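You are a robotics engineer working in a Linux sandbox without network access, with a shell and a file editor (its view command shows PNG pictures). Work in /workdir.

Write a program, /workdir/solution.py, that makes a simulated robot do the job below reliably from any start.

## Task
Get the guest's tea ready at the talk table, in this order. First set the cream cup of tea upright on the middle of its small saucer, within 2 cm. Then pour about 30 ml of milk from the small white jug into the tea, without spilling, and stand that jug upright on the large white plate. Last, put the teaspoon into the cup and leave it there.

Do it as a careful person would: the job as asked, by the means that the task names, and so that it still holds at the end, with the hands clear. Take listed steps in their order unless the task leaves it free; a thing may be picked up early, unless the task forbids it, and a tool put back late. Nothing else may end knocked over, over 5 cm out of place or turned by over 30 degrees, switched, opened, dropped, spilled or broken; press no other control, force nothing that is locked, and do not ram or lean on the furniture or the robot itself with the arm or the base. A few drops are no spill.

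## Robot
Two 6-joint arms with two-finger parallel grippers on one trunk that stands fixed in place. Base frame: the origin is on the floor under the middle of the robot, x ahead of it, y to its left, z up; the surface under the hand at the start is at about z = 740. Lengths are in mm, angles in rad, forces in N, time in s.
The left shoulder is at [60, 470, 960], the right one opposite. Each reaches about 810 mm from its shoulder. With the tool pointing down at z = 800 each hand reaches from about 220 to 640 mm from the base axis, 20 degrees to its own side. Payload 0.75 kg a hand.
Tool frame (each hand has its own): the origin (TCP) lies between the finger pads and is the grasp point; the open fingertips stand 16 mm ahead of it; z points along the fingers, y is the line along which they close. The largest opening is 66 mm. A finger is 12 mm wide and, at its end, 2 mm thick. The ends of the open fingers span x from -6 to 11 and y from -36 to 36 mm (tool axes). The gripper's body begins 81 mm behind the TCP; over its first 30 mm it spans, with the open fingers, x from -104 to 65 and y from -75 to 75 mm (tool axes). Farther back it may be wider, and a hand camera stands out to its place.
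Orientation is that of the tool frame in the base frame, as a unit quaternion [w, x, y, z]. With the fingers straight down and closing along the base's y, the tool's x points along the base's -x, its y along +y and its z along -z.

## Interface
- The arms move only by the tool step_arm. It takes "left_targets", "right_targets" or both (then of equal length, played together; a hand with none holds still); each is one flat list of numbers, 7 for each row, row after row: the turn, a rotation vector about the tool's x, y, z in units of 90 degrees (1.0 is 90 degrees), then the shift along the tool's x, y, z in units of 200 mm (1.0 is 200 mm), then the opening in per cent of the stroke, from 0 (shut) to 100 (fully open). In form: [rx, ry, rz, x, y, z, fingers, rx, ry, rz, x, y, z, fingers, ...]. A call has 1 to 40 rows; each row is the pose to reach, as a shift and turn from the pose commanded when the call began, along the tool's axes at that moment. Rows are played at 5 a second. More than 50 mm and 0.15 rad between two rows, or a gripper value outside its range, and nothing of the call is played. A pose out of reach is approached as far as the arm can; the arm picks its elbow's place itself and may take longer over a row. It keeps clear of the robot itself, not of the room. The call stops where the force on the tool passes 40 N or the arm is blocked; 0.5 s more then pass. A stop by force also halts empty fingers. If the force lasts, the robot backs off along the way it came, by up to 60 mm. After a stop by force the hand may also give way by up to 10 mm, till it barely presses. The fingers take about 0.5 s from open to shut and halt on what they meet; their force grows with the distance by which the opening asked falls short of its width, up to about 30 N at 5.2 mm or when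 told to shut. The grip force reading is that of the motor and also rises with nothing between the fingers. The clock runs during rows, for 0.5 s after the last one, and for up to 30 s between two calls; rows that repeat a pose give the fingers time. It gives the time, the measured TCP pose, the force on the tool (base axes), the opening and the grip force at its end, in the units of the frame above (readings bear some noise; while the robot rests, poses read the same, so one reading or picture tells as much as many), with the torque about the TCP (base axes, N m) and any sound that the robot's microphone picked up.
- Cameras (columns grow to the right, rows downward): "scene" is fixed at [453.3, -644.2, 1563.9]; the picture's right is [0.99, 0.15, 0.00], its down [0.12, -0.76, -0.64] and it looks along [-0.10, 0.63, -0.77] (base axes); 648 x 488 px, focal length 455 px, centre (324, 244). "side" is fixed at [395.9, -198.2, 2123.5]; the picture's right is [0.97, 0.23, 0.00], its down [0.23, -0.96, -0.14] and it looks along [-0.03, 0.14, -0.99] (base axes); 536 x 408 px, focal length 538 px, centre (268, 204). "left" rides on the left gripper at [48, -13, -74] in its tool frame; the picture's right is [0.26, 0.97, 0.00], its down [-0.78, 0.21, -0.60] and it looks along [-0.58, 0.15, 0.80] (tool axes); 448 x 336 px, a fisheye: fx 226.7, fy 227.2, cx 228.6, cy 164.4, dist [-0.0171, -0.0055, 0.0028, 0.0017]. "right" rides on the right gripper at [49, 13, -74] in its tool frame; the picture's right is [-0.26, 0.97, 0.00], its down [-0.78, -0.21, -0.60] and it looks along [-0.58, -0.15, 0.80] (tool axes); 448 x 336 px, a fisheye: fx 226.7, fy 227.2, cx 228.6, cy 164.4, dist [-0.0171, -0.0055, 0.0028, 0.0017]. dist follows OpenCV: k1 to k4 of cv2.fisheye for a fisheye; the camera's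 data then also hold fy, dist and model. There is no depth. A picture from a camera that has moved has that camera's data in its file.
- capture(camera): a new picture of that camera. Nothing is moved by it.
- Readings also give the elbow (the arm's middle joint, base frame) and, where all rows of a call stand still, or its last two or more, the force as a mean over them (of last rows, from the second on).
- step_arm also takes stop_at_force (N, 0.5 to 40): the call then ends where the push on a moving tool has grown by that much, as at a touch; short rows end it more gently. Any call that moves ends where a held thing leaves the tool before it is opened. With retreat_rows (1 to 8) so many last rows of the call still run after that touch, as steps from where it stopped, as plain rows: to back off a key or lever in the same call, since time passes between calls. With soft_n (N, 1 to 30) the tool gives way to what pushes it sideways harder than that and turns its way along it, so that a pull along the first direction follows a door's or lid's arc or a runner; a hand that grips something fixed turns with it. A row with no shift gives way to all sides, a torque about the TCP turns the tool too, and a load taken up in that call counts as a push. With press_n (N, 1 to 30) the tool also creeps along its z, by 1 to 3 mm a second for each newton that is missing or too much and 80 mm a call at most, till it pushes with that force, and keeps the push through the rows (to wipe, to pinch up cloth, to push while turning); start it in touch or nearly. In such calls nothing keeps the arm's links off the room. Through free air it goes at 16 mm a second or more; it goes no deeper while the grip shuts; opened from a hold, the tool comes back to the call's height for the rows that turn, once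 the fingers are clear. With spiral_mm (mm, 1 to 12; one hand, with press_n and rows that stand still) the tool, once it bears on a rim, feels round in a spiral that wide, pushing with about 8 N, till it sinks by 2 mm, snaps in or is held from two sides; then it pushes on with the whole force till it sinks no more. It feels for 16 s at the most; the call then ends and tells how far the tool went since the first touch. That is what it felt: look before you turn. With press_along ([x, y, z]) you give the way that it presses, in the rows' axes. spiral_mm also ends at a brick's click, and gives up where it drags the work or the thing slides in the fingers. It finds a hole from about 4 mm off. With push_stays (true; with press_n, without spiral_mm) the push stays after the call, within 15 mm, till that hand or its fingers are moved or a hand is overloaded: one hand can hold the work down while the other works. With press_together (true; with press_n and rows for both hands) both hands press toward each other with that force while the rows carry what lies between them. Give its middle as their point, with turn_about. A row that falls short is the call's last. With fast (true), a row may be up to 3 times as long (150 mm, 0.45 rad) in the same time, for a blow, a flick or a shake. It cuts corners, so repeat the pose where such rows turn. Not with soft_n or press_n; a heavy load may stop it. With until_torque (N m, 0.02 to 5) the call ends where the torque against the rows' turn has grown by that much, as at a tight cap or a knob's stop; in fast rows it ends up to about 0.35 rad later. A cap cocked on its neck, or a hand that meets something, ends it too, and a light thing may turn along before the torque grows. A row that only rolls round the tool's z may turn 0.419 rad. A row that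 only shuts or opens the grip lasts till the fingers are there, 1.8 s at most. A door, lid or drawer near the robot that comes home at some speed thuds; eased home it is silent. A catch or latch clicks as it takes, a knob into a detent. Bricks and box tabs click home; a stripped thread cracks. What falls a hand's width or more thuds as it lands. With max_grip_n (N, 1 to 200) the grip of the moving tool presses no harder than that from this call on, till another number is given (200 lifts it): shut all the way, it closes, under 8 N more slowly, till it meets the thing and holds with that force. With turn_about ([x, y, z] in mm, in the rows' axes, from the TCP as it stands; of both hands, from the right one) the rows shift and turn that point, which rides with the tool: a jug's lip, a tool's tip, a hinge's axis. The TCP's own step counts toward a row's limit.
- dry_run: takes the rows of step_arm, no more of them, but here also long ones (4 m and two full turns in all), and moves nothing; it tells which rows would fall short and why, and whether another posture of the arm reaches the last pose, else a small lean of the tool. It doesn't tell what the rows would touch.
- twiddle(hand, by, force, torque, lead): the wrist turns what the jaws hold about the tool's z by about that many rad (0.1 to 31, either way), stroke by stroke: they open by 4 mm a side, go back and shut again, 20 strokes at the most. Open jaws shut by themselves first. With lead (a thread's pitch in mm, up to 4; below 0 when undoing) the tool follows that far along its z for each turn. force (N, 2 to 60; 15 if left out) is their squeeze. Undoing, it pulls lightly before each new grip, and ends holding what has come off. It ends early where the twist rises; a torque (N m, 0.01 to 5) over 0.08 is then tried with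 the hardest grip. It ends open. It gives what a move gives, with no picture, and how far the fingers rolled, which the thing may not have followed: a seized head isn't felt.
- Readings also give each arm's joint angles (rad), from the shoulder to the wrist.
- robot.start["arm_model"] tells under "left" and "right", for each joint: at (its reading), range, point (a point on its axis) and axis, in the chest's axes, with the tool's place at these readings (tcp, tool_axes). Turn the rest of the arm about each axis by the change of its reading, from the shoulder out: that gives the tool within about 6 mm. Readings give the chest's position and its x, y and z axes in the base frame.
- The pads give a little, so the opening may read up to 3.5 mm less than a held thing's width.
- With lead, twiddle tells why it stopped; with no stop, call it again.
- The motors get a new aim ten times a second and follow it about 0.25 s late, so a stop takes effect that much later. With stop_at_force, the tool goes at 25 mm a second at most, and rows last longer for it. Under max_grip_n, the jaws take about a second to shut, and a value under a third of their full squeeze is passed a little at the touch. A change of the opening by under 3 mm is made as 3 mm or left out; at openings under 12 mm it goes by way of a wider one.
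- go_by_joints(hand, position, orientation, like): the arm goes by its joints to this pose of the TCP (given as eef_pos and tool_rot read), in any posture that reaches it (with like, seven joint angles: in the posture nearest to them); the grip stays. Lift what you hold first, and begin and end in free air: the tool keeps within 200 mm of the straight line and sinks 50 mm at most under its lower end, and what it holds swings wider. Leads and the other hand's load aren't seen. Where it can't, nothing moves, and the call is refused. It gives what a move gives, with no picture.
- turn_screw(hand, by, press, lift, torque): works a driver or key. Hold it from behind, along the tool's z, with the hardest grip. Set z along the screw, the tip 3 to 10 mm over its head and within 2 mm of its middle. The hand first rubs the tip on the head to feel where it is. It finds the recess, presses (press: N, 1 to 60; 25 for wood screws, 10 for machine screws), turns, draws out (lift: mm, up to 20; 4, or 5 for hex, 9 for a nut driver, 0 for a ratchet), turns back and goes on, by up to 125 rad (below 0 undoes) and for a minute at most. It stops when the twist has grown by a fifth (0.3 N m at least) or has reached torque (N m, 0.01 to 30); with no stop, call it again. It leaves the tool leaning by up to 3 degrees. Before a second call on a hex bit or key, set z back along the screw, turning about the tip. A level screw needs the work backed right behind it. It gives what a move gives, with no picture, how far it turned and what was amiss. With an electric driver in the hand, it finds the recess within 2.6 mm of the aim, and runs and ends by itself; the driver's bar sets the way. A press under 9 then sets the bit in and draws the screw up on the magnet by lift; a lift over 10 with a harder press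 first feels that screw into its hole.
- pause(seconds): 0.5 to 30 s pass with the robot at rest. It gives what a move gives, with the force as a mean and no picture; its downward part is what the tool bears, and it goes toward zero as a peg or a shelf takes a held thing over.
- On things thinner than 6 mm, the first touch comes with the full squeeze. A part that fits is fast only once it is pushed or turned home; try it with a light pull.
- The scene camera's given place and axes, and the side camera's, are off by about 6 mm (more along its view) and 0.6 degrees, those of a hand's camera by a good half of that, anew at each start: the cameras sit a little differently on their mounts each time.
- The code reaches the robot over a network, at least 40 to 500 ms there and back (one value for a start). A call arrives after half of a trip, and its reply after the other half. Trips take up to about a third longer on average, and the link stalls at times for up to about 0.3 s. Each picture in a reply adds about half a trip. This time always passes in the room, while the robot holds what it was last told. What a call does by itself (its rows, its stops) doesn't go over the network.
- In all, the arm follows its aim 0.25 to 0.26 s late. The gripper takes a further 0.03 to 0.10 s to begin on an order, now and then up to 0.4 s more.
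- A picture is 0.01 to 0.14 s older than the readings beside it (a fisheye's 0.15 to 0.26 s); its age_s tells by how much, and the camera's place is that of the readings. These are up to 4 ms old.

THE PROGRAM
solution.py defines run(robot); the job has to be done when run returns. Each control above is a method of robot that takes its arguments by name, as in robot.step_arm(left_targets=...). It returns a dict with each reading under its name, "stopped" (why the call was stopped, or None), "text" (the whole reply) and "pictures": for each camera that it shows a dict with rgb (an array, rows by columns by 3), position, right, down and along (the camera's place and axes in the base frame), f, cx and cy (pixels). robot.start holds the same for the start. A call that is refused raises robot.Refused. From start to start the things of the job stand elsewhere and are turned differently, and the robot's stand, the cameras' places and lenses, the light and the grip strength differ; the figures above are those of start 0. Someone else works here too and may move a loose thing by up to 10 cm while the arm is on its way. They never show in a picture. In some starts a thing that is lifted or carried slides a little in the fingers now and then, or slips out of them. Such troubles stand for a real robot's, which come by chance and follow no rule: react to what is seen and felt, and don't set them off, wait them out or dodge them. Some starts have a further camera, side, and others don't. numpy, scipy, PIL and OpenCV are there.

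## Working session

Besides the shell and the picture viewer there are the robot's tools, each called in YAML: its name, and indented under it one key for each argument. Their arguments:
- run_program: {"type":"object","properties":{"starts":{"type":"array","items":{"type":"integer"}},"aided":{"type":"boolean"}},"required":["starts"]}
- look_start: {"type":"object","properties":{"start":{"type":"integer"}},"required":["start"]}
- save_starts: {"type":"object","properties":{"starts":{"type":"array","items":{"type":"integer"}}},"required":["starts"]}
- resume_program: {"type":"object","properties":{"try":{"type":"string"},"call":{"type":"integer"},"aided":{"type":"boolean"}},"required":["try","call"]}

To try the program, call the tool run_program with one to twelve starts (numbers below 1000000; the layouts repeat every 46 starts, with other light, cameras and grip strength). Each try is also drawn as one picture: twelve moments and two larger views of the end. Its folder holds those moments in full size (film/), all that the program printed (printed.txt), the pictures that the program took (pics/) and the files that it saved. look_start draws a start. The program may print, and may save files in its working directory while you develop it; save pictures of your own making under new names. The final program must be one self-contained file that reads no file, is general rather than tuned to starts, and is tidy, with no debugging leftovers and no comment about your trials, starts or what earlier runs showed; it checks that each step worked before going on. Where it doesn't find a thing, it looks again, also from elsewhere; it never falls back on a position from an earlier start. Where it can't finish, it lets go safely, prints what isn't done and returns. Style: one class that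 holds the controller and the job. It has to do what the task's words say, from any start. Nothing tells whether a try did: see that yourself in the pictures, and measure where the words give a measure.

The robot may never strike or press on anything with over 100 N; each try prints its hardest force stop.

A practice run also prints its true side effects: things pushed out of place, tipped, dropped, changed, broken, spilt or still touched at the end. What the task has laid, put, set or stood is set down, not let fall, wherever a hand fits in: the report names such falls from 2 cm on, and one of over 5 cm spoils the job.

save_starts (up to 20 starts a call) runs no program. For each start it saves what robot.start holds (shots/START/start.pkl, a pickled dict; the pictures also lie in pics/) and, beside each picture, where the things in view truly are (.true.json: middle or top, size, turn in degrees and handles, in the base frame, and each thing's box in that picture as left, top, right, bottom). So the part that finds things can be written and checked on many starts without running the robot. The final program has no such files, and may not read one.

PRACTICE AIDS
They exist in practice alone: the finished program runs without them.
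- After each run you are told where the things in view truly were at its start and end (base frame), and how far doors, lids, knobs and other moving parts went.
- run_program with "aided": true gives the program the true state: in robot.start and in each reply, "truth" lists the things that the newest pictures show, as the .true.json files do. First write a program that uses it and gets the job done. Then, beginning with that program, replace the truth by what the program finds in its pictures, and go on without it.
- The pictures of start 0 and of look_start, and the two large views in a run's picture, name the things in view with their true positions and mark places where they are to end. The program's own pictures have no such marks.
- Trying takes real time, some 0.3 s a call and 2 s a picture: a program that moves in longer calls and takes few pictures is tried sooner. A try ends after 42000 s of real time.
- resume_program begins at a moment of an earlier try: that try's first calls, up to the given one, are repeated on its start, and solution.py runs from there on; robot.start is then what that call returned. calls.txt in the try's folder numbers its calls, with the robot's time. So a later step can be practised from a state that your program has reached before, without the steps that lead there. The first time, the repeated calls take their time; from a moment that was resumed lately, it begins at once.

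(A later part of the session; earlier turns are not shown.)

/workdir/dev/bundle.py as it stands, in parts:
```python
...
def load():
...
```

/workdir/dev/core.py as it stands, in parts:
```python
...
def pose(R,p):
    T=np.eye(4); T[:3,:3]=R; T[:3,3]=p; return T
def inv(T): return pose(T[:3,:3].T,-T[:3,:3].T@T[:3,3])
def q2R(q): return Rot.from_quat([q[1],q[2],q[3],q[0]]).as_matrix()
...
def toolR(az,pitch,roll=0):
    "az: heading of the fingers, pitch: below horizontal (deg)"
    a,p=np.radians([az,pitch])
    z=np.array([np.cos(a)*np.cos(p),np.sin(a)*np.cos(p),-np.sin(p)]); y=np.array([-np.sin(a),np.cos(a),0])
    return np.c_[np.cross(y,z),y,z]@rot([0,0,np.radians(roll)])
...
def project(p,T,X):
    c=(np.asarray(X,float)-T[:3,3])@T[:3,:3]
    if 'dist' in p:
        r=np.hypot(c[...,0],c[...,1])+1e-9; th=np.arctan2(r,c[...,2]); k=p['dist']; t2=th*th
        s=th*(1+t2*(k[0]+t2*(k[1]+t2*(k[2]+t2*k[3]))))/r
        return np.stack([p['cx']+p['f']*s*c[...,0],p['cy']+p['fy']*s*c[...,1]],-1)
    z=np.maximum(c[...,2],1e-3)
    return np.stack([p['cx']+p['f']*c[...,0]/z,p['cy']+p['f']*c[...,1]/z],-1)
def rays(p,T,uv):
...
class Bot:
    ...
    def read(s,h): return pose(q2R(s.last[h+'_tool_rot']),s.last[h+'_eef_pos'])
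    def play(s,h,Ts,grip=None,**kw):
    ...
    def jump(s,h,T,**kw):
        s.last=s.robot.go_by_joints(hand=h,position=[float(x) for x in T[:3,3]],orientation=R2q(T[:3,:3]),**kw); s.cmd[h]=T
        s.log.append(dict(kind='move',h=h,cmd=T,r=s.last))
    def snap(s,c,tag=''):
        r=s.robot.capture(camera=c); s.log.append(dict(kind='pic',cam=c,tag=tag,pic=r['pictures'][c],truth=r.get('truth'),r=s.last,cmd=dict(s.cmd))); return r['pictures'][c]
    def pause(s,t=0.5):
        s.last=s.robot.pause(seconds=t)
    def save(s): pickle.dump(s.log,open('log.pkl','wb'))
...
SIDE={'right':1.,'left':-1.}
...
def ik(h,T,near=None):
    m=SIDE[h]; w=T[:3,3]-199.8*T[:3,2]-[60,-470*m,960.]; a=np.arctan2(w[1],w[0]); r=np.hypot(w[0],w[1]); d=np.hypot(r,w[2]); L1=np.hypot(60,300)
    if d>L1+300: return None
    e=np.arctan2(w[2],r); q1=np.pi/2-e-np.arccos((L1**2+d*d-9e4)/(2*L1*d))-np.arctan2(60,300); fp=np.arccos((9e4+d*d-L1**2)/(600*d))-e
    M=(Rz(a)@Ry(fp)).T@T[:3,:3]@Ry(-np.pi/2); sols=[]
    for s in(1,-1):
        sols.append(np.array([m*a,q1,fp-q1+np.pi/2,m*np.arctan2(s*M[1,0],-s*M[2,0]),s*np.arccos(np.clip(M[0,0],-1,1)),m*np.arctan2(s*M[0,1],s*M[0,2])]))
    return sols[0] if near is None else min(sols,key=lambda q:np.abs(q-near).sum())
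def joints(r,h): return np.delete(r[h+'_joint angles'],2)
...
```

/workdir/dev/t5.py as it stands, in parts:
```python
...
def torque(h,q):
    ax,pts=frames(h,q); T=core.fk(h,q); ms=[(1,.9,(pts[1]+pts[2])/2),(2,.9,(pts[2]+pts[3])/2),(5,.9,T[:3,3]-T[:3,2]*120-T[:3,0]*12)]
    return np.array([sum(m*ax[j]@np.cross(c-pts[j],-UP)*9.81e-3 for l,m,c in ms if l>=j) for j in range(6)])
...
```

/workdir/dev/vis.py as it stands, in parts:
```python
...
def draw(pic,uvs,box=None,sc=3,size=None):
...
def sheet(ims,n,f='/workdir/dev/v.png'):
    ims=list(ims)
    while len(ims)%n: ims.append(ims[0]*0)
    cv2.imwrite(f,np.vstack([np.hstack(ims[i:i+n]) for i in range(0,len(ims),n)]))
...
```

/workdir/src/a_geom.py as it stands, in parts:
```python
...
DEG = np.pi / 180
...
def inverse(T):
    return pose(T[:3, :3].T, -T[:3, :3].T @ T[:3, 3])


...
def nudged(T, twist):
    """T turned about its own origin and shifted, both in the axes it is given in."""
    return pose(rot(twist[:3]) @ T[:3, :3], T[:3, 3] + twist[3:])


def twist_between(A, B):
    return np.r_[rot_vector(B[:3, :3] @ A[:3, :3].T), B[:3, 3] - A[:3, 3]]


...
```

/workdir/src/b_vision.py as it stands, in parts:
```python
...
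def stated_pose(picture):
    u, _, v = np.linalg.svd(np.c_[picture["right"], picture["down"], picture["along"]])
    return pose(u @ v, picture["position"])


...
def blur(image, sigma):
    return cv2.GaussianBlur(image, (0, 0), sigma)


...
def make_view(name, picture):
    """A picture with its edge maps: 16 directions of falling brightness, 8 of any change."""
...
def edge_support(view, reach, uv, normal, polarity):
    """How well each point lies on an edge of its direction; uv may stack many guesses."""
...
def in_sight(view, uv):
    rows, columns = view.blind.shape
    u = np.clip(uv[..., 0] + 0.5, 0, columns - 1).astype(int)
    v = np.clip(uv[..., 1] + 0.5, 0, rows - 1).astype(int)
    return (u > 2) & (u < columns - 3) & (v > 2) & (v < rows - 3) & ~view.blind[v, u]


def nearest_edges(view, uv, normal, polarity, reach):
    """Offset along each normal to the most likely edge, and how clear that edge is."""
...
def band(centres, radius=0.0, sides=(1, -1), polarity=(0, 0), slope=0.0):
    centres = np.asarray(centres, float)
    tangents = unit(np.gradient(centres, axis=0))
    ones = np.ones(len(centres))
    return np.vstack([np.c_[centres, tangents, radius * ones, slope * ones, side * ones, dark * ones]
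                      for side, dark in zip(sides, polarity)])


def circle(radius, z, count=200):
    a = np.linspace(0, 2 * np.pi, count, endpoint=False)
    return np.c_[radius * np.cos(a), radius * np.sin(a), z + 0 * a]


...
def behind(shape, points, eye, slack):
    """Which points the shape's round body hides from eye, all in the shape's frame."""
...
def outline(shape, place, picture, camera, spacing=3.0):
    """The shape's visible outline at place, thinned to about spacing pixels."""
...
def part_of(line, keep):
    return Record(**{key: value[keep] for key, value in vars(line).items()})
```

```bash
cd /workdir
cat > dev/t6.py <<'E'
from bundle2 import *
import core
exec(open('dev/t5.py').read().split('G={}')[0].split("'rb'))")[1])
np.set_printoptions(precision=2)
for s in(1,5,20):
  L=pickle.load(open(f'runs/005_start{s}/log.pkl','rb'))
  for h in SIDE:
    prev=None; D=[]
    for e in L:
        if e['kind']=='move' and e['h']==h:
            q=core.joints(e['r'],h); qc=core.ik(h,e['cmd'],q)
            if prev is not None: D.append((np.degrees(qc-prev),np.degrees(q-qc),torque(h,q)))
            prev=qc
    dq,er,tq=[np.array(x) for x in zip(*D)]; o=f'{s} {h[0]} '
    for j in range(6):
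        for sg in(1,-1):
            m=dq[:,j]*sg>4
            o+=f'{np.median(er[m,j]):.2f}' +(f'~{er[m,j].std():.2f}' if j in(1,2) else '')+'/'
        o+=' | '
    print(o)
    if s==1 and h=='right':
        for j in(1,2):
            for sg in(1,-1):
                m=dq[:,j]*sg>4; i=np.argsort(tq[m,j]); print('   j',j,sg,' '.join(f'{a:.1f}:{b:.2f}' for a,b in zip(tq[m,j][i],er[m,j][i])))
E
python3 dev/t6.py
cat > dev/e3.py <<'E'
def run(robot):
    b=Bot(robot)
    try:
        for h in SIDE:
            b.jump(h,pose(toolR(10*SIDE[h],125),[440,-200*SIDE[h],960]))
            for g in(100,75,50,25,10,0):
                b.play(h,[b.cmd[h]]*3,grip=g); b.pause(); b.snap(h,str(g)); print(h,g,b.last[h+'_grip_width'],b.last[h+'_finger_force'],b.last['time_s'])
        h='right'; b.play(h,[b.cmd[h]]*3,grip=100)
        b.jump('right',pose(toolR(0,90),[400,-90,900]))
        for az,p,P in[(-90,60,[400,50,900]),(-135,55,[500,40,900]),(-45,55,[300,40,920])]:
            b.jump('left',pose(toolR(az,p),P)); b.pause(); b.snap('left','other')
        b.snap('scene')
    finally: b.save()
E
cat dev/core.py dev/e3.py > solution.py
```

```text
1 r -0.18/0.17/ | 0.39~0.21/2.70~0.55/ | -0.23~0.26/0.61~0.38/ | -0.19/0.13/ | -0.03/0.45/ | -0.26/0.14/ | 
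   j 1 1 5.2:0.31 5.8:0.14 7.4:0.40 8.9:0.57 9.3:0.22 9.3:0.57 9.5:0.95 9.5:0.54 9.5:0.38 9.6:0.28 9.7:0.31 9.7:0.47 9.8:0.39 9.9:0.86 10.1:0.34 10.1:0.38
   j 1 -1 4.3:1.54 4.9:1.77 4.9:1.66 5.4:2.03 5.5:1.92 7.1:2.37 7.1:2.43 8.8:2.79 8.8:2.68 9.2:2.66 9.2:2.72 9.2:2.96 9.6:3.13 9.6:2.75 9.7:3.02 9.7:2.92 10.1:3.52 10.1:3.11
   j 2 1 2.9:-0.39 3.1:-0.43 3.4:-0.49 3.6:0.12 3.6:-0.61 3.6:0.06 3.6:-0.23 3.6:-0.17 3.7:-0.03 3.8:-0.36 3.9:-0.07 3.9:-0.02 3.9:-0.34 4.0:0.31 4.0:-0.28 4.0:-0.73 4.1:-0.39 4.2:-0.10 4.2:0.05
   j 2 -1 3.5:0.75 3.6:0.75 3.9:0.62 3.9:0.48 3.9:1.07 3.9:0.60 3.9:0.35 3.9:0.77 4.0:1.26 4.0:-0.43 4.0:0.31 4.1:0.22 4.1:0.62 4.2:0.28 4.2:0.65 4.2:0.11 4.4:0.62 4.4:0.00
1 l -0.27/0.19/ | 0.40~0.14/2.86~0.31/ | -0.21~0.24/0.62~0.33/ | 0.07/0.37/ | -0.13/0.30/ | -0.37/0.02/ | 
5 r -0.10/0.19/ | 0.38~0.22/2.79~0.41/ | -0.26~0.19/0.76~0.40/ | -0.27/0.07/ | -0.15/0.22/ | -0.27/0.20/ | 
5 l -0.17/0.21/ | 0.40~0.22/2.84~0.38/ | -0.21~0.37/0.53~0.25/ | -0.23/0.13/ | -0.12/0.30/ | -0.35/0.39/ | 
20 r -0.18/0.20/ | 0.46~0.18/2.69~0.45/ | -0.08~0.26/0.78~0.31/ | -0.27/0.20/ | -0.20/0.32/ | -0.37/0.20/ | 
20 l -0.12/0.09/ | 0.31~0.21/2.76~0.35/ | -0.19~0.21/0.70~0.29/ | -0.27/0.11/ | -0.31/0.27/ | -0.15/0.03/ | 
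```

run_program:
  starts: [1]

```text
start 1: the program crashed; ended at 42 s after 44 calls; force stops 0; side effects: none; picture: runs/006_start1/film.png
truly, at the start (base frame, mm): tea cup middle [519.0, 210.0, 777.0], turned -90.0 degrees; saucer middle [512.0, 31.0, 751.0], turned 15.0 degrees; milk jug middle [586.0, -135.0, 790.0], turned 115.0 degrees; side plate middle [344.0, -250.0, 750.0], turned 22.0 degrees; teaspoon middle [347.0, -37.0, 747.0], turned 81.0 degrees
truly, at the end (base frame, mm): tea cup middle [519.0, 210.0, 777.0], turned -90.0 degrees; saucer middle [512.0, 31.0, 751.0], turned 15.0 degrees; milk jug middle [586.0, -135.0, 790.0], turned 115.0 degrees; side plate middle [344.0, -250.0, 750.0], turned 22.0 degrees; teaspoon middle [347.0, -37.0, 747.0], turned 81.0 degrees; tall glass middle [696.0, -86.0, 815.0], turned -90.0 degrees; mist colour leaf middle [500.0, 378.0, 742.0], turned to 0.0 degrees (shut 0.0, open 360.0); salt colour leaf middle [516.0, 373.0, 742.0], turned to 0.0 degrees (shut 0.0, open 360.0); dove colour leaf middle [486.0, 388.0, 742.0], turned to 0.0 degrees (shut 0.0, open 360.0); cloud colour leaf middle [534.0, 372.0, 741.0], turned to 0.0 degrees (shut 0.0, open 360.0); paper colour leaf middle [475.0, 401.0, 743.0], turned to 0.0 degrees (shut 0.0, open 360.0); frost colour leaf middle [550.0, 376.0, 741.0], turned to -0.0 degrees (shut 0.0, open 360.0); cool whites fan deck cover middle [467.0, 418.0, 743.0], turned to 0.0 degrees (shut 0.0, open 360.0); snow colour leaf middle [565.0, 385.0, 741.0], turned to -0.0 degrees (shut 0.0, open 360.0); mixed whites fan deck cover middle [357.0, 465.0, 747.0], turned to 0.0 degrees (shut 0.0, open 360.0); flyer middle [323.0, -513.0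, 760.0], its own corners [[272.0, -407.0, 760.0], [269.0, -617.0, 760.0], [374.0, -619.0, 760.0], [377.0, -409.0, 760.0]], 100% lying open
truly, parts that move: mist colour leaf turns from 0 (shut) to 360 (open) degrees: 0 at the start, 0 to 0 on the way, 0 at the end; salt colour leaf turns from 0 (shut) to 360 (open) degrees: 0 at the start, 0 to 0 on the way, 0 at the end; dove colour leaf turns from 0 (shut) to 360 (open) degrees: 0 at the start, 0 to 0 on the way, 0 at the end; cloud colour leaf turns from 0 (shut) to 360 (open) degrees: 0 at the start, 0 to 0 on the way, 0 at the end; paper colour leaf turns from 0 (shut) to 360 (open) degrees: 0 at the start, 0 to 0 on the way, 0 at the end; frost colour leaf turns from 0 (shut) to 360 (open) degrees: -0 at the start, -0 to -0 on the way, -0 at the end; cool whites fan deck cover turns from 0 (shut) to 360 (open) degrees: 0 at the start, 0 to 0 on the way, 0 at the end; snow colour leaf turns from 0 (shut) to 360 (open) degrees: -0 at the start, -0 to -0 on the way, -0 at the end
right 100 66.0 0.0 3.7
right 75 49.9 0.1 6.5
right 50 33.0 0.0 9.0
right 25 16.9 0.0 11.8
right 10 6.0 0.1 14.6
right 0 0.0 25.7 17.1
left 100 66.0 0.1 21.4
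left 75 49.9 0.0 24.2
left 50 33.0 0.0 26.9
left 25 16.9 0.0 29.6
left 10 6.0 0.1 32.4
left 0 0.0 25.5 34.9
Traceback (most recent call last):
  File "solution.py", line 107, in run
    b.jump('left',pose(toolR(az,p),P)); b.pause(); b.snap('left','other')
    ~~~~~~^^^^^^^^^^^^^^^^^^^^^^^^^^^^
  File "solution.py", line 60, in jump
    s.last=s.robot.go_by_joints(hand=h,position=[float(x) for x in T[:3,3]],orientation=R2q(T[:3,:3]),**kw); s.cmd[h]=T
           ~~~~~~~~~~~~~~~~~~~~^^^^^^^^^^^^^^^^^^^^^^^^^^^^^^^^^^^^^^^^^^^^^^^^^^^^^^^^^^^^^^^^^^^^^^^^^^^^
Refused: it found no way there; nothing moved
```

```bash
cd /workdir
python3 - <<'E'
import pickle,cv2,numpy as np
L=[e for e in pickle.load(open('runs/006_start1/log.pkl','rb')) if e['kind']=='pic']
o=[]
for i in(0,2,4,5):
    im=L[i]['pic']['rgb'][:,:,::-1]/255.; im=cv2.resize((im**.55*255).astype(np.uint8),None,fx=2,fy=2,interpolation=cv2.INTER_CUBIC)
    for x in range(0,448,50):
        cv2.putText(im,str(x),(2*x,12),0,.4,(0,0,255)); 
        for y in range(0,336,50): cv2.circle(im,(2*x,2*y),2,(0,0,255),-1)
    o.append(im)
cv2.imwrite('dev/v.png',np.vstack([np.hstack(o[:2]),np.hstack(o[2:])]))
E
```

```text
(no output)
```

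View /workdir/dev/v.png

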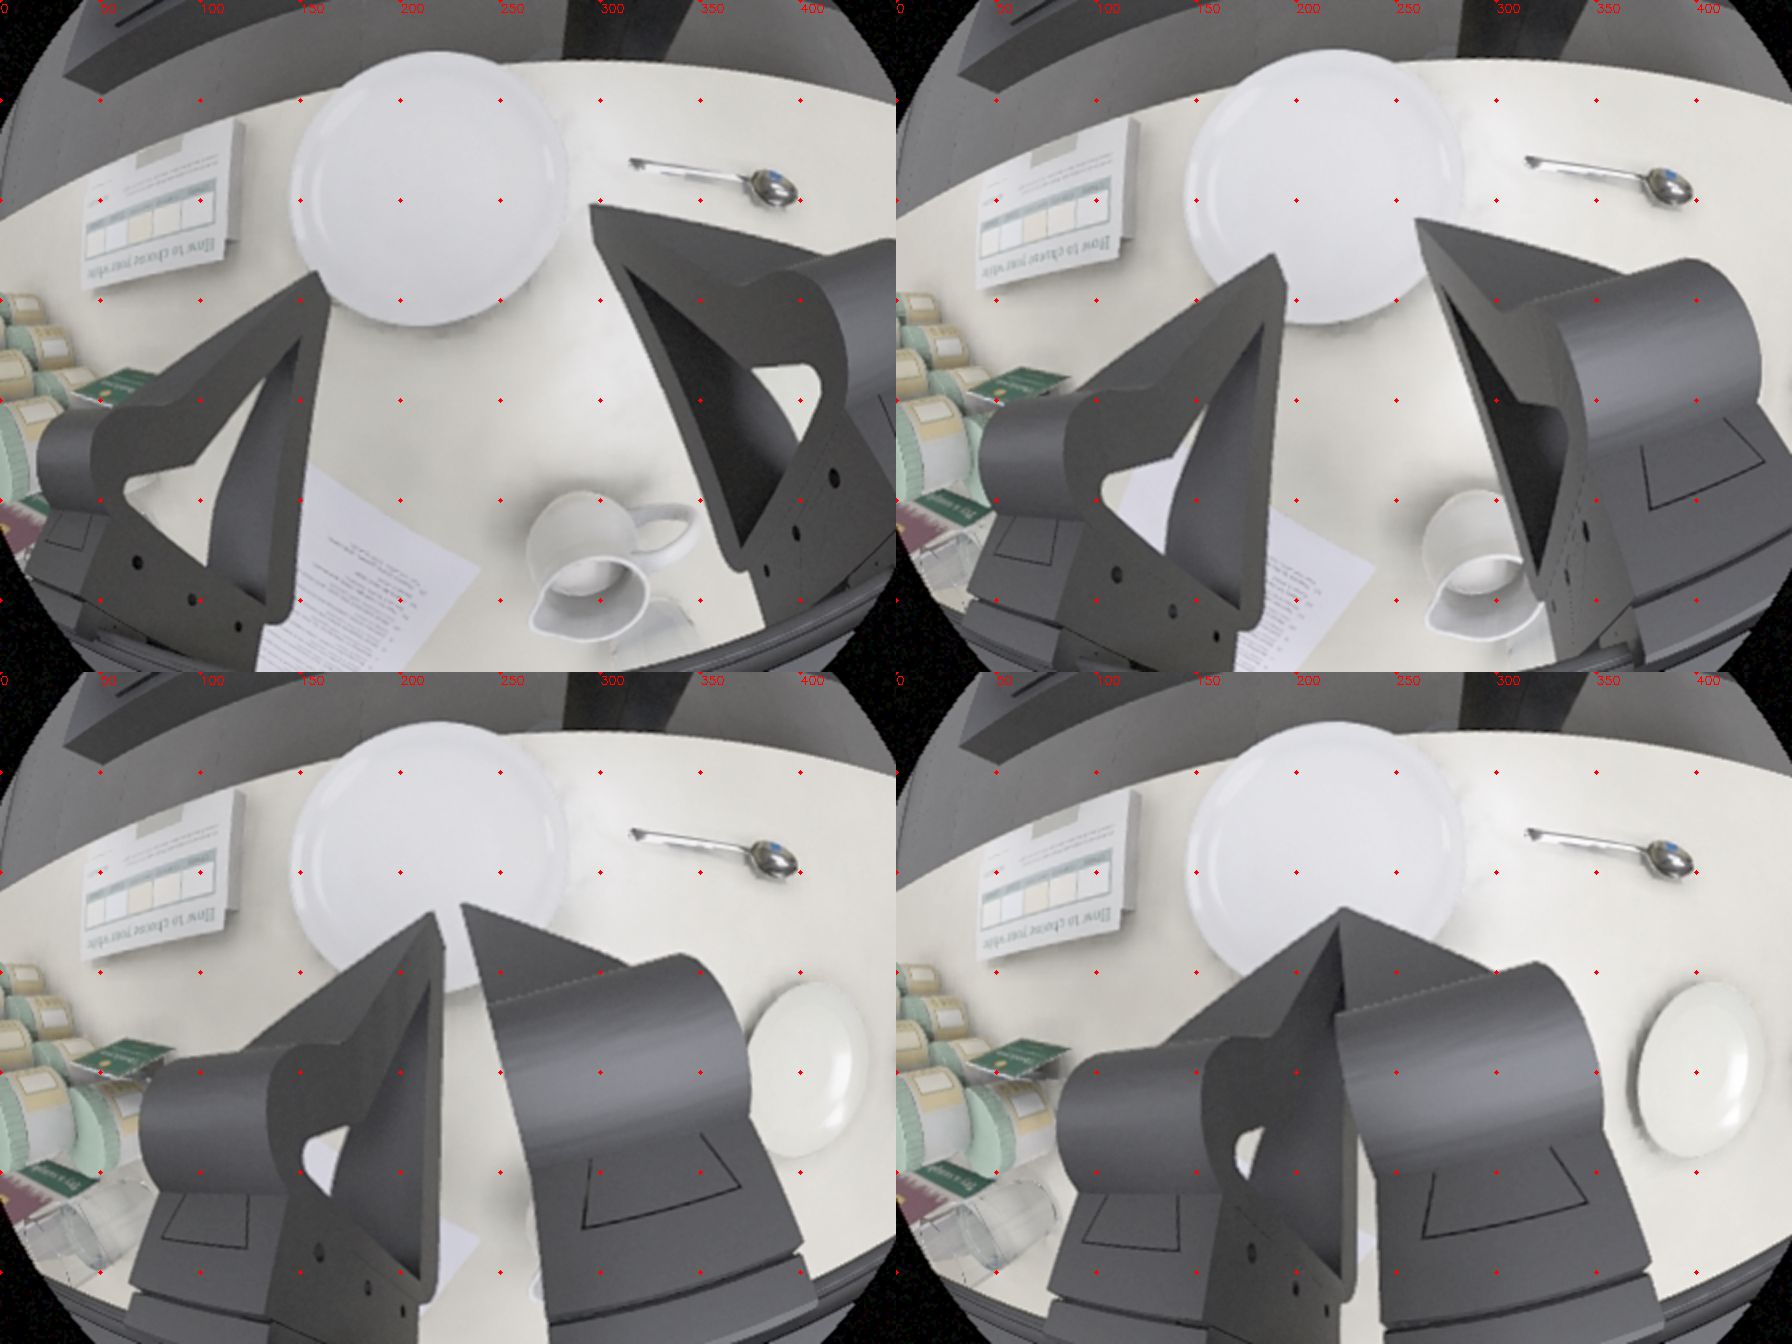

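```bash
cd /workdir; cat > dev/t7.py <<'E'
from bundle2 import *
import core
np.set_printoptions(precision=1)
L=[e for e in pickle.load(open('runs/006_start1/log.pkl','rb')) if e['kind']=='pic']
def camtool(r,h,pic): return inverse(pose(core.q2R(r[h+'_tool_rot']),r[h+'_eef_pos']))@stated_pose(pic)
pic=L[0]['pic']; M=camtool(L[0]['r'],'right',pic); print(M.round(3).tolist())
M2=M.copy(); M2[:3,3]+=[1.85,.6,-3.4]
def bp(u,y):
    d=core.rays(pic,M2,np.array(u)/2); return M2[:3,3]+d*(y-M2[1,3])/d[1]
for u in[(316,270),(330,300),(292,612),(262,625),(165,402),(120,407),(92,470),(105,510),(80,597),(255,670),(298,338),(265,605),(125,490)]: print(u,bp(u,-33))
for u in[(592,205),(595,240),(725,560),(740,287),(790,270),(845,360),(845,410)]: print(u,bp(u,33))
def tri(obs):
    A=np.zeros((3,3));b=np.zeros(3)
    for u,s,w in obs:
        d=core.rays(pic,M2,np.array(u)/2); o=M2[:3,3].copy(); d[1]*=s; o[1]=o[1]*s-w/2; P=np.eye(3)-np.outer(d,d); A+=P; b+=P@o
    return np.linalg.solve(A,b)
print('bump outer low',tri([((48,512),-1,66),((97,515),-1,33),((864,405),1,33),((750,445),1,6)]))
print('block',tri([((28,575),-1,66),((70,595),-1,33),((803,572),1,6),((130,607),-1,6)]))
print('bump top',tri([((680,282),1,6),((795,259),1,33),((165,385),-1,6)]))
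E
python3 dev/t7.py
```

```text
[[-0.256, -0.775, -0.577, 48.472], [0.967, -0.207, -0.151, 12.281], [-0.003, -0.597, 0.803, -74.251], [0.0, 0.0, 0.0, 1.0]]
(316, 270) [  9.4 -33.   15.3]
(330, 300) [  0.5 -33.   15.1]
(292, 612) [-14.8 -33.  -56.5]
(262, 625) [ -7.5 -33.  -61.7]
(165, 402) [ 24.3 -33.  -43.7]
(120, 407) [ 29.5 -33.  -49.9]
(92, 470) [ 28.6 -33.  -58.6]
(105, 510) [ 24.9 -33.  -61.3]
(80, 597) [ 23.7 -33.  -71.7]
(255, 670) [ -7.8 -33.  -69.4]
(298, 338) [  5.4 -33.   -6.5]
(265, 605) [ -7.3 -33.  -58.2]
(125, 490) [ 23.6 -33.  -57.4]
(592, 205) [ 9.6 33.  13.9]
(595, 240) [-0.  33.  15.4]
(725, 560) [ -6.9  33.  -59.4]
(740, 287) [ 26.6  33.  -47.5]
(790, 270) [ 32.5  33.  -54.4]
(845, 360) [ 30.6  33.  -62.3]
(845, 410) [ 27.7  33.  -64. ]
bump outer low [ 20.2  25.8 -59.6]
block [ 19.   26.6 -70.6]
bump top [ 28.5  23.5 -47.1]
```

```bash
cd /workdir; cat > dev/t8.py <<'E'
from bundle2 import *
import core
np.set_printoptions(precision=2)
def camtool(r,h,pic): return inverse(pose(core.q2R(r[h+'_tool_rot']),r[h+'_eef_pos']))@stated_pose(pic)
def fingers(p):
    x1,x2,zt,xb,y0,xa,ya,xc,yc=p; out=[]; u=np.linspace(0,1,40)
    for s in(1,-1):
        E1=np.linspace([x2,33,zt-1],[xb,33,-53],60); E2=np.linspace([x1-.5,33,zt],[x2+.5,33,zt],10)
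        E3=CubicSpline([0,.5,1],[[x1,33+y0,zt-1],[xa,33+ya,-10],[xc,33+yc,-35]])(u)[::-1]
        out+=[band(E*[1,s,1],0,(s,),(1,)) for E in(E3,E2,E1)]
    return Record(pieces=np.vstack(out),shows=lambda P,n,pc,eye:np.ones(len(P),bool))
p=np.array([10,0,15.3,-11,1.5,16,10,22,18.]); p0=p.copy(); V=[]
for s in range(36):
    r=pickle.load(open(f'shots/{s}/start.pkl','rb'))
    for h in SIDE:
        pic=r['pictures'][h]; V.append(Record(pic=pic,h=h,T0=camtool(r,h,pic),w=make_view(h,pic)))
print([np.mean([v.T0 for v in V if v.h==h],0)[:3].round(3).tolist() for h in SIDE],np.std([v.T0 for v in V if v.h=='right'],0)[:3,3])
for v in V: v.T=v.T0.copy(); v.w.maps=None
for it,reach in enumerate([14,12,10,8,6,5,4,3,3,2,2,2,2,2]):
    m=fingers(p); dm=[fingers(p+.05*e) for e in np.eye(9)]; H=np.eye(9)/9; g=-(p-p0)/9; back=[]; q=[]
    for v in V:
        L=outline(m,np.eye(4),v.pic,v.T); L=part_of(L,in_sight(v.w,L.uv)); X,uv,nn=L.points,L.uv,L.normal
        pl=v.w.planes; v.w.planes=np.dstack([np.clip(blur(v.w.grey,.6),0,110)/4,0*v.w.grey]); d,w=nearest_edges(v.w,uv,nn,L.polarity,reach); v.w.planes=pl
        Gx=np.stack([((project(v.pic,v.T,X+.01*e)-uv)*nn).sum(1)/.01 for e in np.eye(3)],1); A=-np.c_[np.cross(X-v.T[:3,3],Gx),Gx]
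        B=np.stack([((m2.pieces[L.index,:3]-m.pieces[L.index,:3])*Gx).sum(1)/.05 for m2 in dm],1); W=w/(1+(d/(reach*.5))**2)**2*.3
        pr=np.r_[[1/.006**2]*3,[1/3.**2]*3]; Ci=np.linalg.inv((A.T*W)@A+np.diag(pr)); a=(A.T*W)@d-pr*twist_between(v.T0,v.T); AB=(A.T*W)@B
        H+=(B.T*W)@B-AB.T@Ci@AB; g+=(B.T*W)@d-AB.T@Ci@a; back.append((Ci,a,AB)); q.append(W.mean()/.3); v.L=L
    dp=np.linalg.solve(H,g); p=p+dp
    for v,(Ci,a,AB) in zip(V,back): v.T=nudged(v.T,Ci@(a-AB@dp))
print(p,np.percentile(q,[0,10,50,90])); D=np.array([twist_between(v.T0,v.T) for v in V]); D[:,:3]/=DEG; print(D.mean(0),D.std(0),np.sqrt(np.diag(back[0][0])),D[[0,1,2,3,10,11,40,41]])
sheet([draw(v.pic,[(v.L.uv,(0,0,255))],box=(224,200,190),size=500) for v in V[2:5]],3)
E
python3 dev/t8.py
```

```text
[[[-0.256, -0.776, -0.577, 48.61], [0.967, -0.205, -0.153, 12.881], [0.0, -0.597, 0.802, -73.885]], [[0.256, -0.776, -0.577, 48.006], [0.967, 0.206, 0.153, -13.254], [-0.0, -0.597, 0.802, -73.585]]] [0.15 0.17 0.2 ]
[ 10.7   -0.11  12.63 -12.73  -4.06  15.87   3.19  21.41  12.78] [0.36 0.48 0.64 0.69]
[-0.   -0.02  0.01  0.03  0.02 -1.15] [0.49 0.1  0.17 2.11 2.43 3.22] [0.   0.   0.   0.23 0.37 0.38] [[-0.79  0.1   0.13 -3.27 -4.63  3.01]
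 [ 0.72 -0.08 -0.3  -0.66  3.31 -0.67]
 [-0.35 -0.11  0.05  1.07 -0.79 -4.91]
 [ 0.5   0.11  0.   -0.22  1.9   6.58]
 [-0.56  0.06  0.05 -1.32 -1.22  1.78]
 [ 0.6   0.01 -0.38 -0.7   3.15  0.23]
 [-0.37  0.1   0.12  2.    0.56 -3.22]
 [ 0.72  0.08 -0.16 -2.56  2.13  5.17]]
```

View /workdir/dev/v.png

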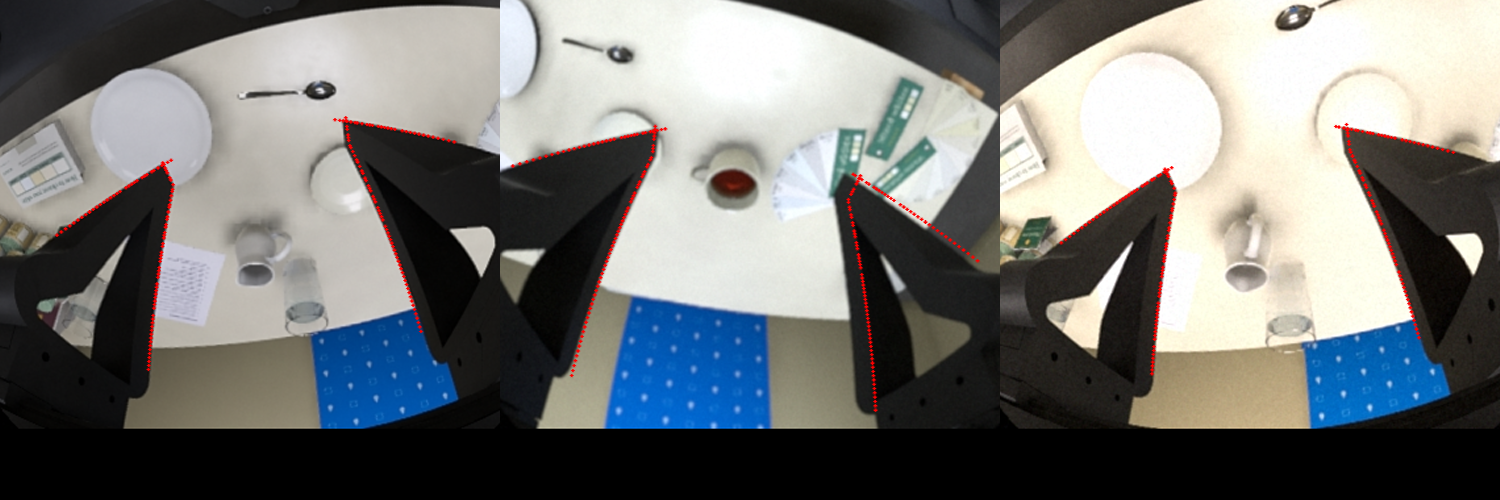

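```bash
cd /workdir; cat > dev/t7.py <<'E'
from bundle2 import *
import core
from scipy.optimize import least_squares
np.set_printoptions(precision=1)
L=[e for e in pickle.load(open('runs/006_start1/log.pkl','rb')) if e['kind']=='pic']
def camtool(r,h,pic): return inverse(pose(core.q2R(r[h+'_tool_rot']),r[h+'_eef_pos']))@stated_pose(pic)
pic=L[0]['pic']; M=camtool(L[0]['r'],'right',pic)
W=[66,33,6,0]
O={'tip+':([(316,270),(377,254),(432,240),(446,236)],[(592,205),(520,218),(462,232),(447,236)]),
'tip-':([(330,300),(392,285),(445,275)],[(595,240),(527,255)]),
'e1end':([(292,612),(364,618),(436,618),(460,615)],[(722,555),(634,583)]),
'hole1':([(138,562),(221,575),(320,580),(356,580)],[(833,479),(689,532)]),
'hole3':([(238,626),(320,636),(403,638),(431,637)],[(766,570)]),
'apex':([(298,338),(367,322),(430,305)],[(625,265)]),
'bumplow':([(105,510),(190,515),(290,520),(326,520)],[(845,410),(692,455),(527,492),(480,505)]),
'kink':([(165,402),(252,387),(340,371),(372,365)],[(740,287),(607,312)]),
'bumpout':([(48,512),(97,515),(160,520),(186,520)],[None,(864,405),(750,445),(709,458)]),
'block':([(28,575),(70,595),(130,607),(156,612)],[None,None,(803,572),(754,590)])}
def res(x):
    T=nudged(M,x[:6]); r=[x[:3]/.006,x[3:6]/3]
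    for i,(a,b) in enumerate(O.values()):
        P=x[6+3*i:9+3*i]
        for s,us in((-1,a),(1,b)):
            for w,u in zip(W,us):
                if u: r.append((project(pic,T,(P+[0,w/2,0])*[1,s,1])-(np.array(u)/2-.25))/.7)
    return np.concatenate(r)
x=least_squares(res,np.r_[np.zeros(6),[5,0,-20]*len(O)],loss='soft_l1').x; print(x[:3]/DEG,x[3:6],np.abs(res(x)).mean())
for i,k in enumerate(O): print(k,x[6+3*i:9+3*i])
E
python3 dev/t7.py
```

```text
[ 0.   0.  -0.4] [-0.   0.5 -0. ] 1.2729638450331264
tip+ [ 7.4  0.3 18.6]
tip- [-2.   0.1 19.2]
e1end [-26.9   6.8 -50. ]
hole1 [ 10.7   7.4 -58.3]
hole3 [-12.4   7.  -58.3]
apex [ 1.9  1.6 -0.3]
bumplow [ 18.2   7.3 -55.4]
kink [ 19.1   5.1 -36.5]
bumpout [ 18.2  25.6 -55.9]
block [ 17.6  25.4 -67.2]
```

```bash
cd /workdir; python3 - <<'E'
s=open('dev/t8.py').read()
s=s.replace("def fingers(p):","def fingers(p,w=66):").replace("x1,x2,zt,xb,y0,xa,ya,xc,yc=p","x1,x2,zt,xb,y0,xa,ya,xc,yc,yb,yt=p; H=w/2")
s=s.replace("E1=np.linspace([x2,33,zt-1],[xb,33,-53],60); E2=np.linspace([x1-.5,33,zt],[x2+.5,33,zt],10)","E1=np.linspace([x2,H+yt,zt],[xb,H+yb,-50],60)[1:]; E2=np.linspace([x1,H+yt,zt],[x2,H+yt,zt],12)[1:-1]")
s=s.replace("[[x1,33+y0,zt-1],[xa,33+ya,-10],[xc,33+yc,-35]])(u)[::-1]","[[x1,H+y0,zt],[xa,H+ya,-8],[xc,H+yc,-30]])(u)[:1:-1]")
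s=s.replace("p=np.array([10,0,15.3,-11,1.5,16,10,22,18.])","p=np.array([9.4,0,16,-24,1.5,15,10,21,18.,6.7,.2])")
s=s.replace("w=make_view(h,pic)))","w=make_view(h,pic),ws=[(66,make_view(h,pic))]))")
s=s.replace("for v in V: v.T=v.T0.copy(); v.w.maps=None","""LL=[e for e in pickle.load(open('runs/006_start1/log.pkl','rb')) if e['kind']=='pic']
for h,i in(('right',0),('left',6)): V.append(Record(pic=LL[i]['pic'],h=h,T0=camtool(LL[i]['r'],h,LL[i]['pic']),w=make_view(h,LL[i]['pic']),ws=[(e['r'][h+'_grip_width'],make_view(h,e['pic'])) for e in LL[i:i+3]]*6))
for v in V:
    v.T=v.T0.copy(); rng=np.random.default_rng(0); s0=np.r_[[.004]*3,[3]*3]; C=np.diag(s0**2); m=fingers(p)
    for reach in(5,3,2,1,1):
        L=outline(m,np.eye(4),v.pic,v.T); J=np.stack([(project(v.pic,nudged(v.T,e*1e-4),L.points)-L.uv)/1e-4 for e in np.eye(6)],-1); S=rng.multivariate_normal(np.zeros(6),C,1500)
        sc=edge_support(v.w,reach,L.uv+(S@J.reshape(-1,6).T).reshape(len(S),-1,2),L.normal,L.polarity).mean(1)*40-.25*(((S+twist_between(v.T0,v.T))/s0)**2).sum(1)
        top=S[np.argsort(-sc)[:30]]; v.T=nudged(v.T,top[:5].mean(0)); D=top-top[:5].mean(0); C=D.T@D/len(D)*1.3+np.diag((s0*.02)**2)
    v.w=None
    for _,w in v.ws: w.maps=w.rgb=None; w.planes=np.dstack([np.clip(blur(w.grey,.6),0,250)/4,0*w.grey])""")
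a=s.index("for it,reach in"); b=s.index("print(p,np.perc")
s=s[:a]+"""for it,reach in enumerate([6,5,4,3,3,3,2,2,2,2,2,2,2]):
    MS={w:(fingers(p,w),[fingers(p+.05*e,w) for e in np.eye(11)]) for w in{w for v in V for w,_ in v.ws}}; H=np.eye(11)/4; g=-(p-p0)/4; back=[]; q=[]
    for v in V:
        rows=[]
        for w,vw in v.ws:
            m,dm=MS[w]; L=outline(m,np.eye(4),v.pic,v.T); L=part_of(L,in_sight(vw,L.uv)); X,uv,nn=L.points,L.uv,L.normal; d,c=nearest_edges(vw,uv,nn,L.polarity,reach)
            Gx=np.stack([((project(v.pic,v.T,X+.01*e)-uv)*nn).sum(1)/.01 for e in np.eye(3)],1); A=-np.c_[np.cross(X-v.T[:3,3],Gx),Gx]
            rows.append((A,np.stack([((m2.pieces[L.index,:3]-m.pieces[L.index,:3])*Gx).sum(1)/.05 for m2 in dm],1),d,c/(1+(d/(reach*.5))**2)**2*.3))
        A,B,d,W=[np.concatenate(x) for x in zip(*rows)]
        pr=np.r_[[1/.004**2]*3,[1/2.5**2]*3]; Ci=np.linalg.inv((A.T*W)@A+np.diag(pr)); a=(A.T*W)@d-pr*twist_between(v.T0,v.T); AB=(A.T*W)@B
        H+=(B.T*W)@B-AB.T@Ci@AB; g+=(B.T*W)@d-AB.T@Ci@a; back.append((Ci,a,AB)); q.append(W.mean()/.3); v.L=L
    dp=np.linalg.solve(H,g); p=p+dp
    for v,(Ci,a,AB) in zip(V,back): v.T=nudged(v.T,Ci@(a-AB@dp))
"""+s[b:]
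s=s.replace("size=500","size=400")
open('dev/t8.py','w').write(s)
E
python3 dev/t8.py | tail -11
```

```text
[[[-0.256, -0.776, -0.577, 48.61], [0.967, -0.205, -0.153, 12.881], [0.0, -0.597, 0.802, -73.885]], [[0.256, -0.776, -0.577, 48.006], [0.967, 0.206, 0.153, -13.254], [-0.0, -0.597, 0.802, -73.585]]] [0.15 0.17 0.2 ]
[  7.95  -1.68  16.89 -25.89   2.23  12.92  13.08  17.46  22.23   6.7    0.04] [0.83 0.91 0.94 0.96]
[-0.03  0.   -0.    0.22  0.15  0.07] [0.1  0.08 0.11 2.67 2.03 3.26] [0.   0.   0.   0.19 0.29 0.34] [[-0.11  0.09  0.07 -4.05 -3.18  5.75]
 [-0.01 -0.07 -0.23 -1.2   1.59  2.11]
 [ 0.04 -0.09 -0.07  1.03  0.93 -3.23]
 [-0.05 -0.02 -0.04  3.82  2.13  1.12]
 [ 0.02  0.12 -0.09 -1.83  0.37  4.4 ]
 [ 0.1   0.02 -0.3  -1.15  1.61  2.74]
 [-0.04  0.15 -0.04  2.13  2.36 -1.79]
 [-0.1  -0.01 -0.03  1.04  2.48 -1.42]]
```

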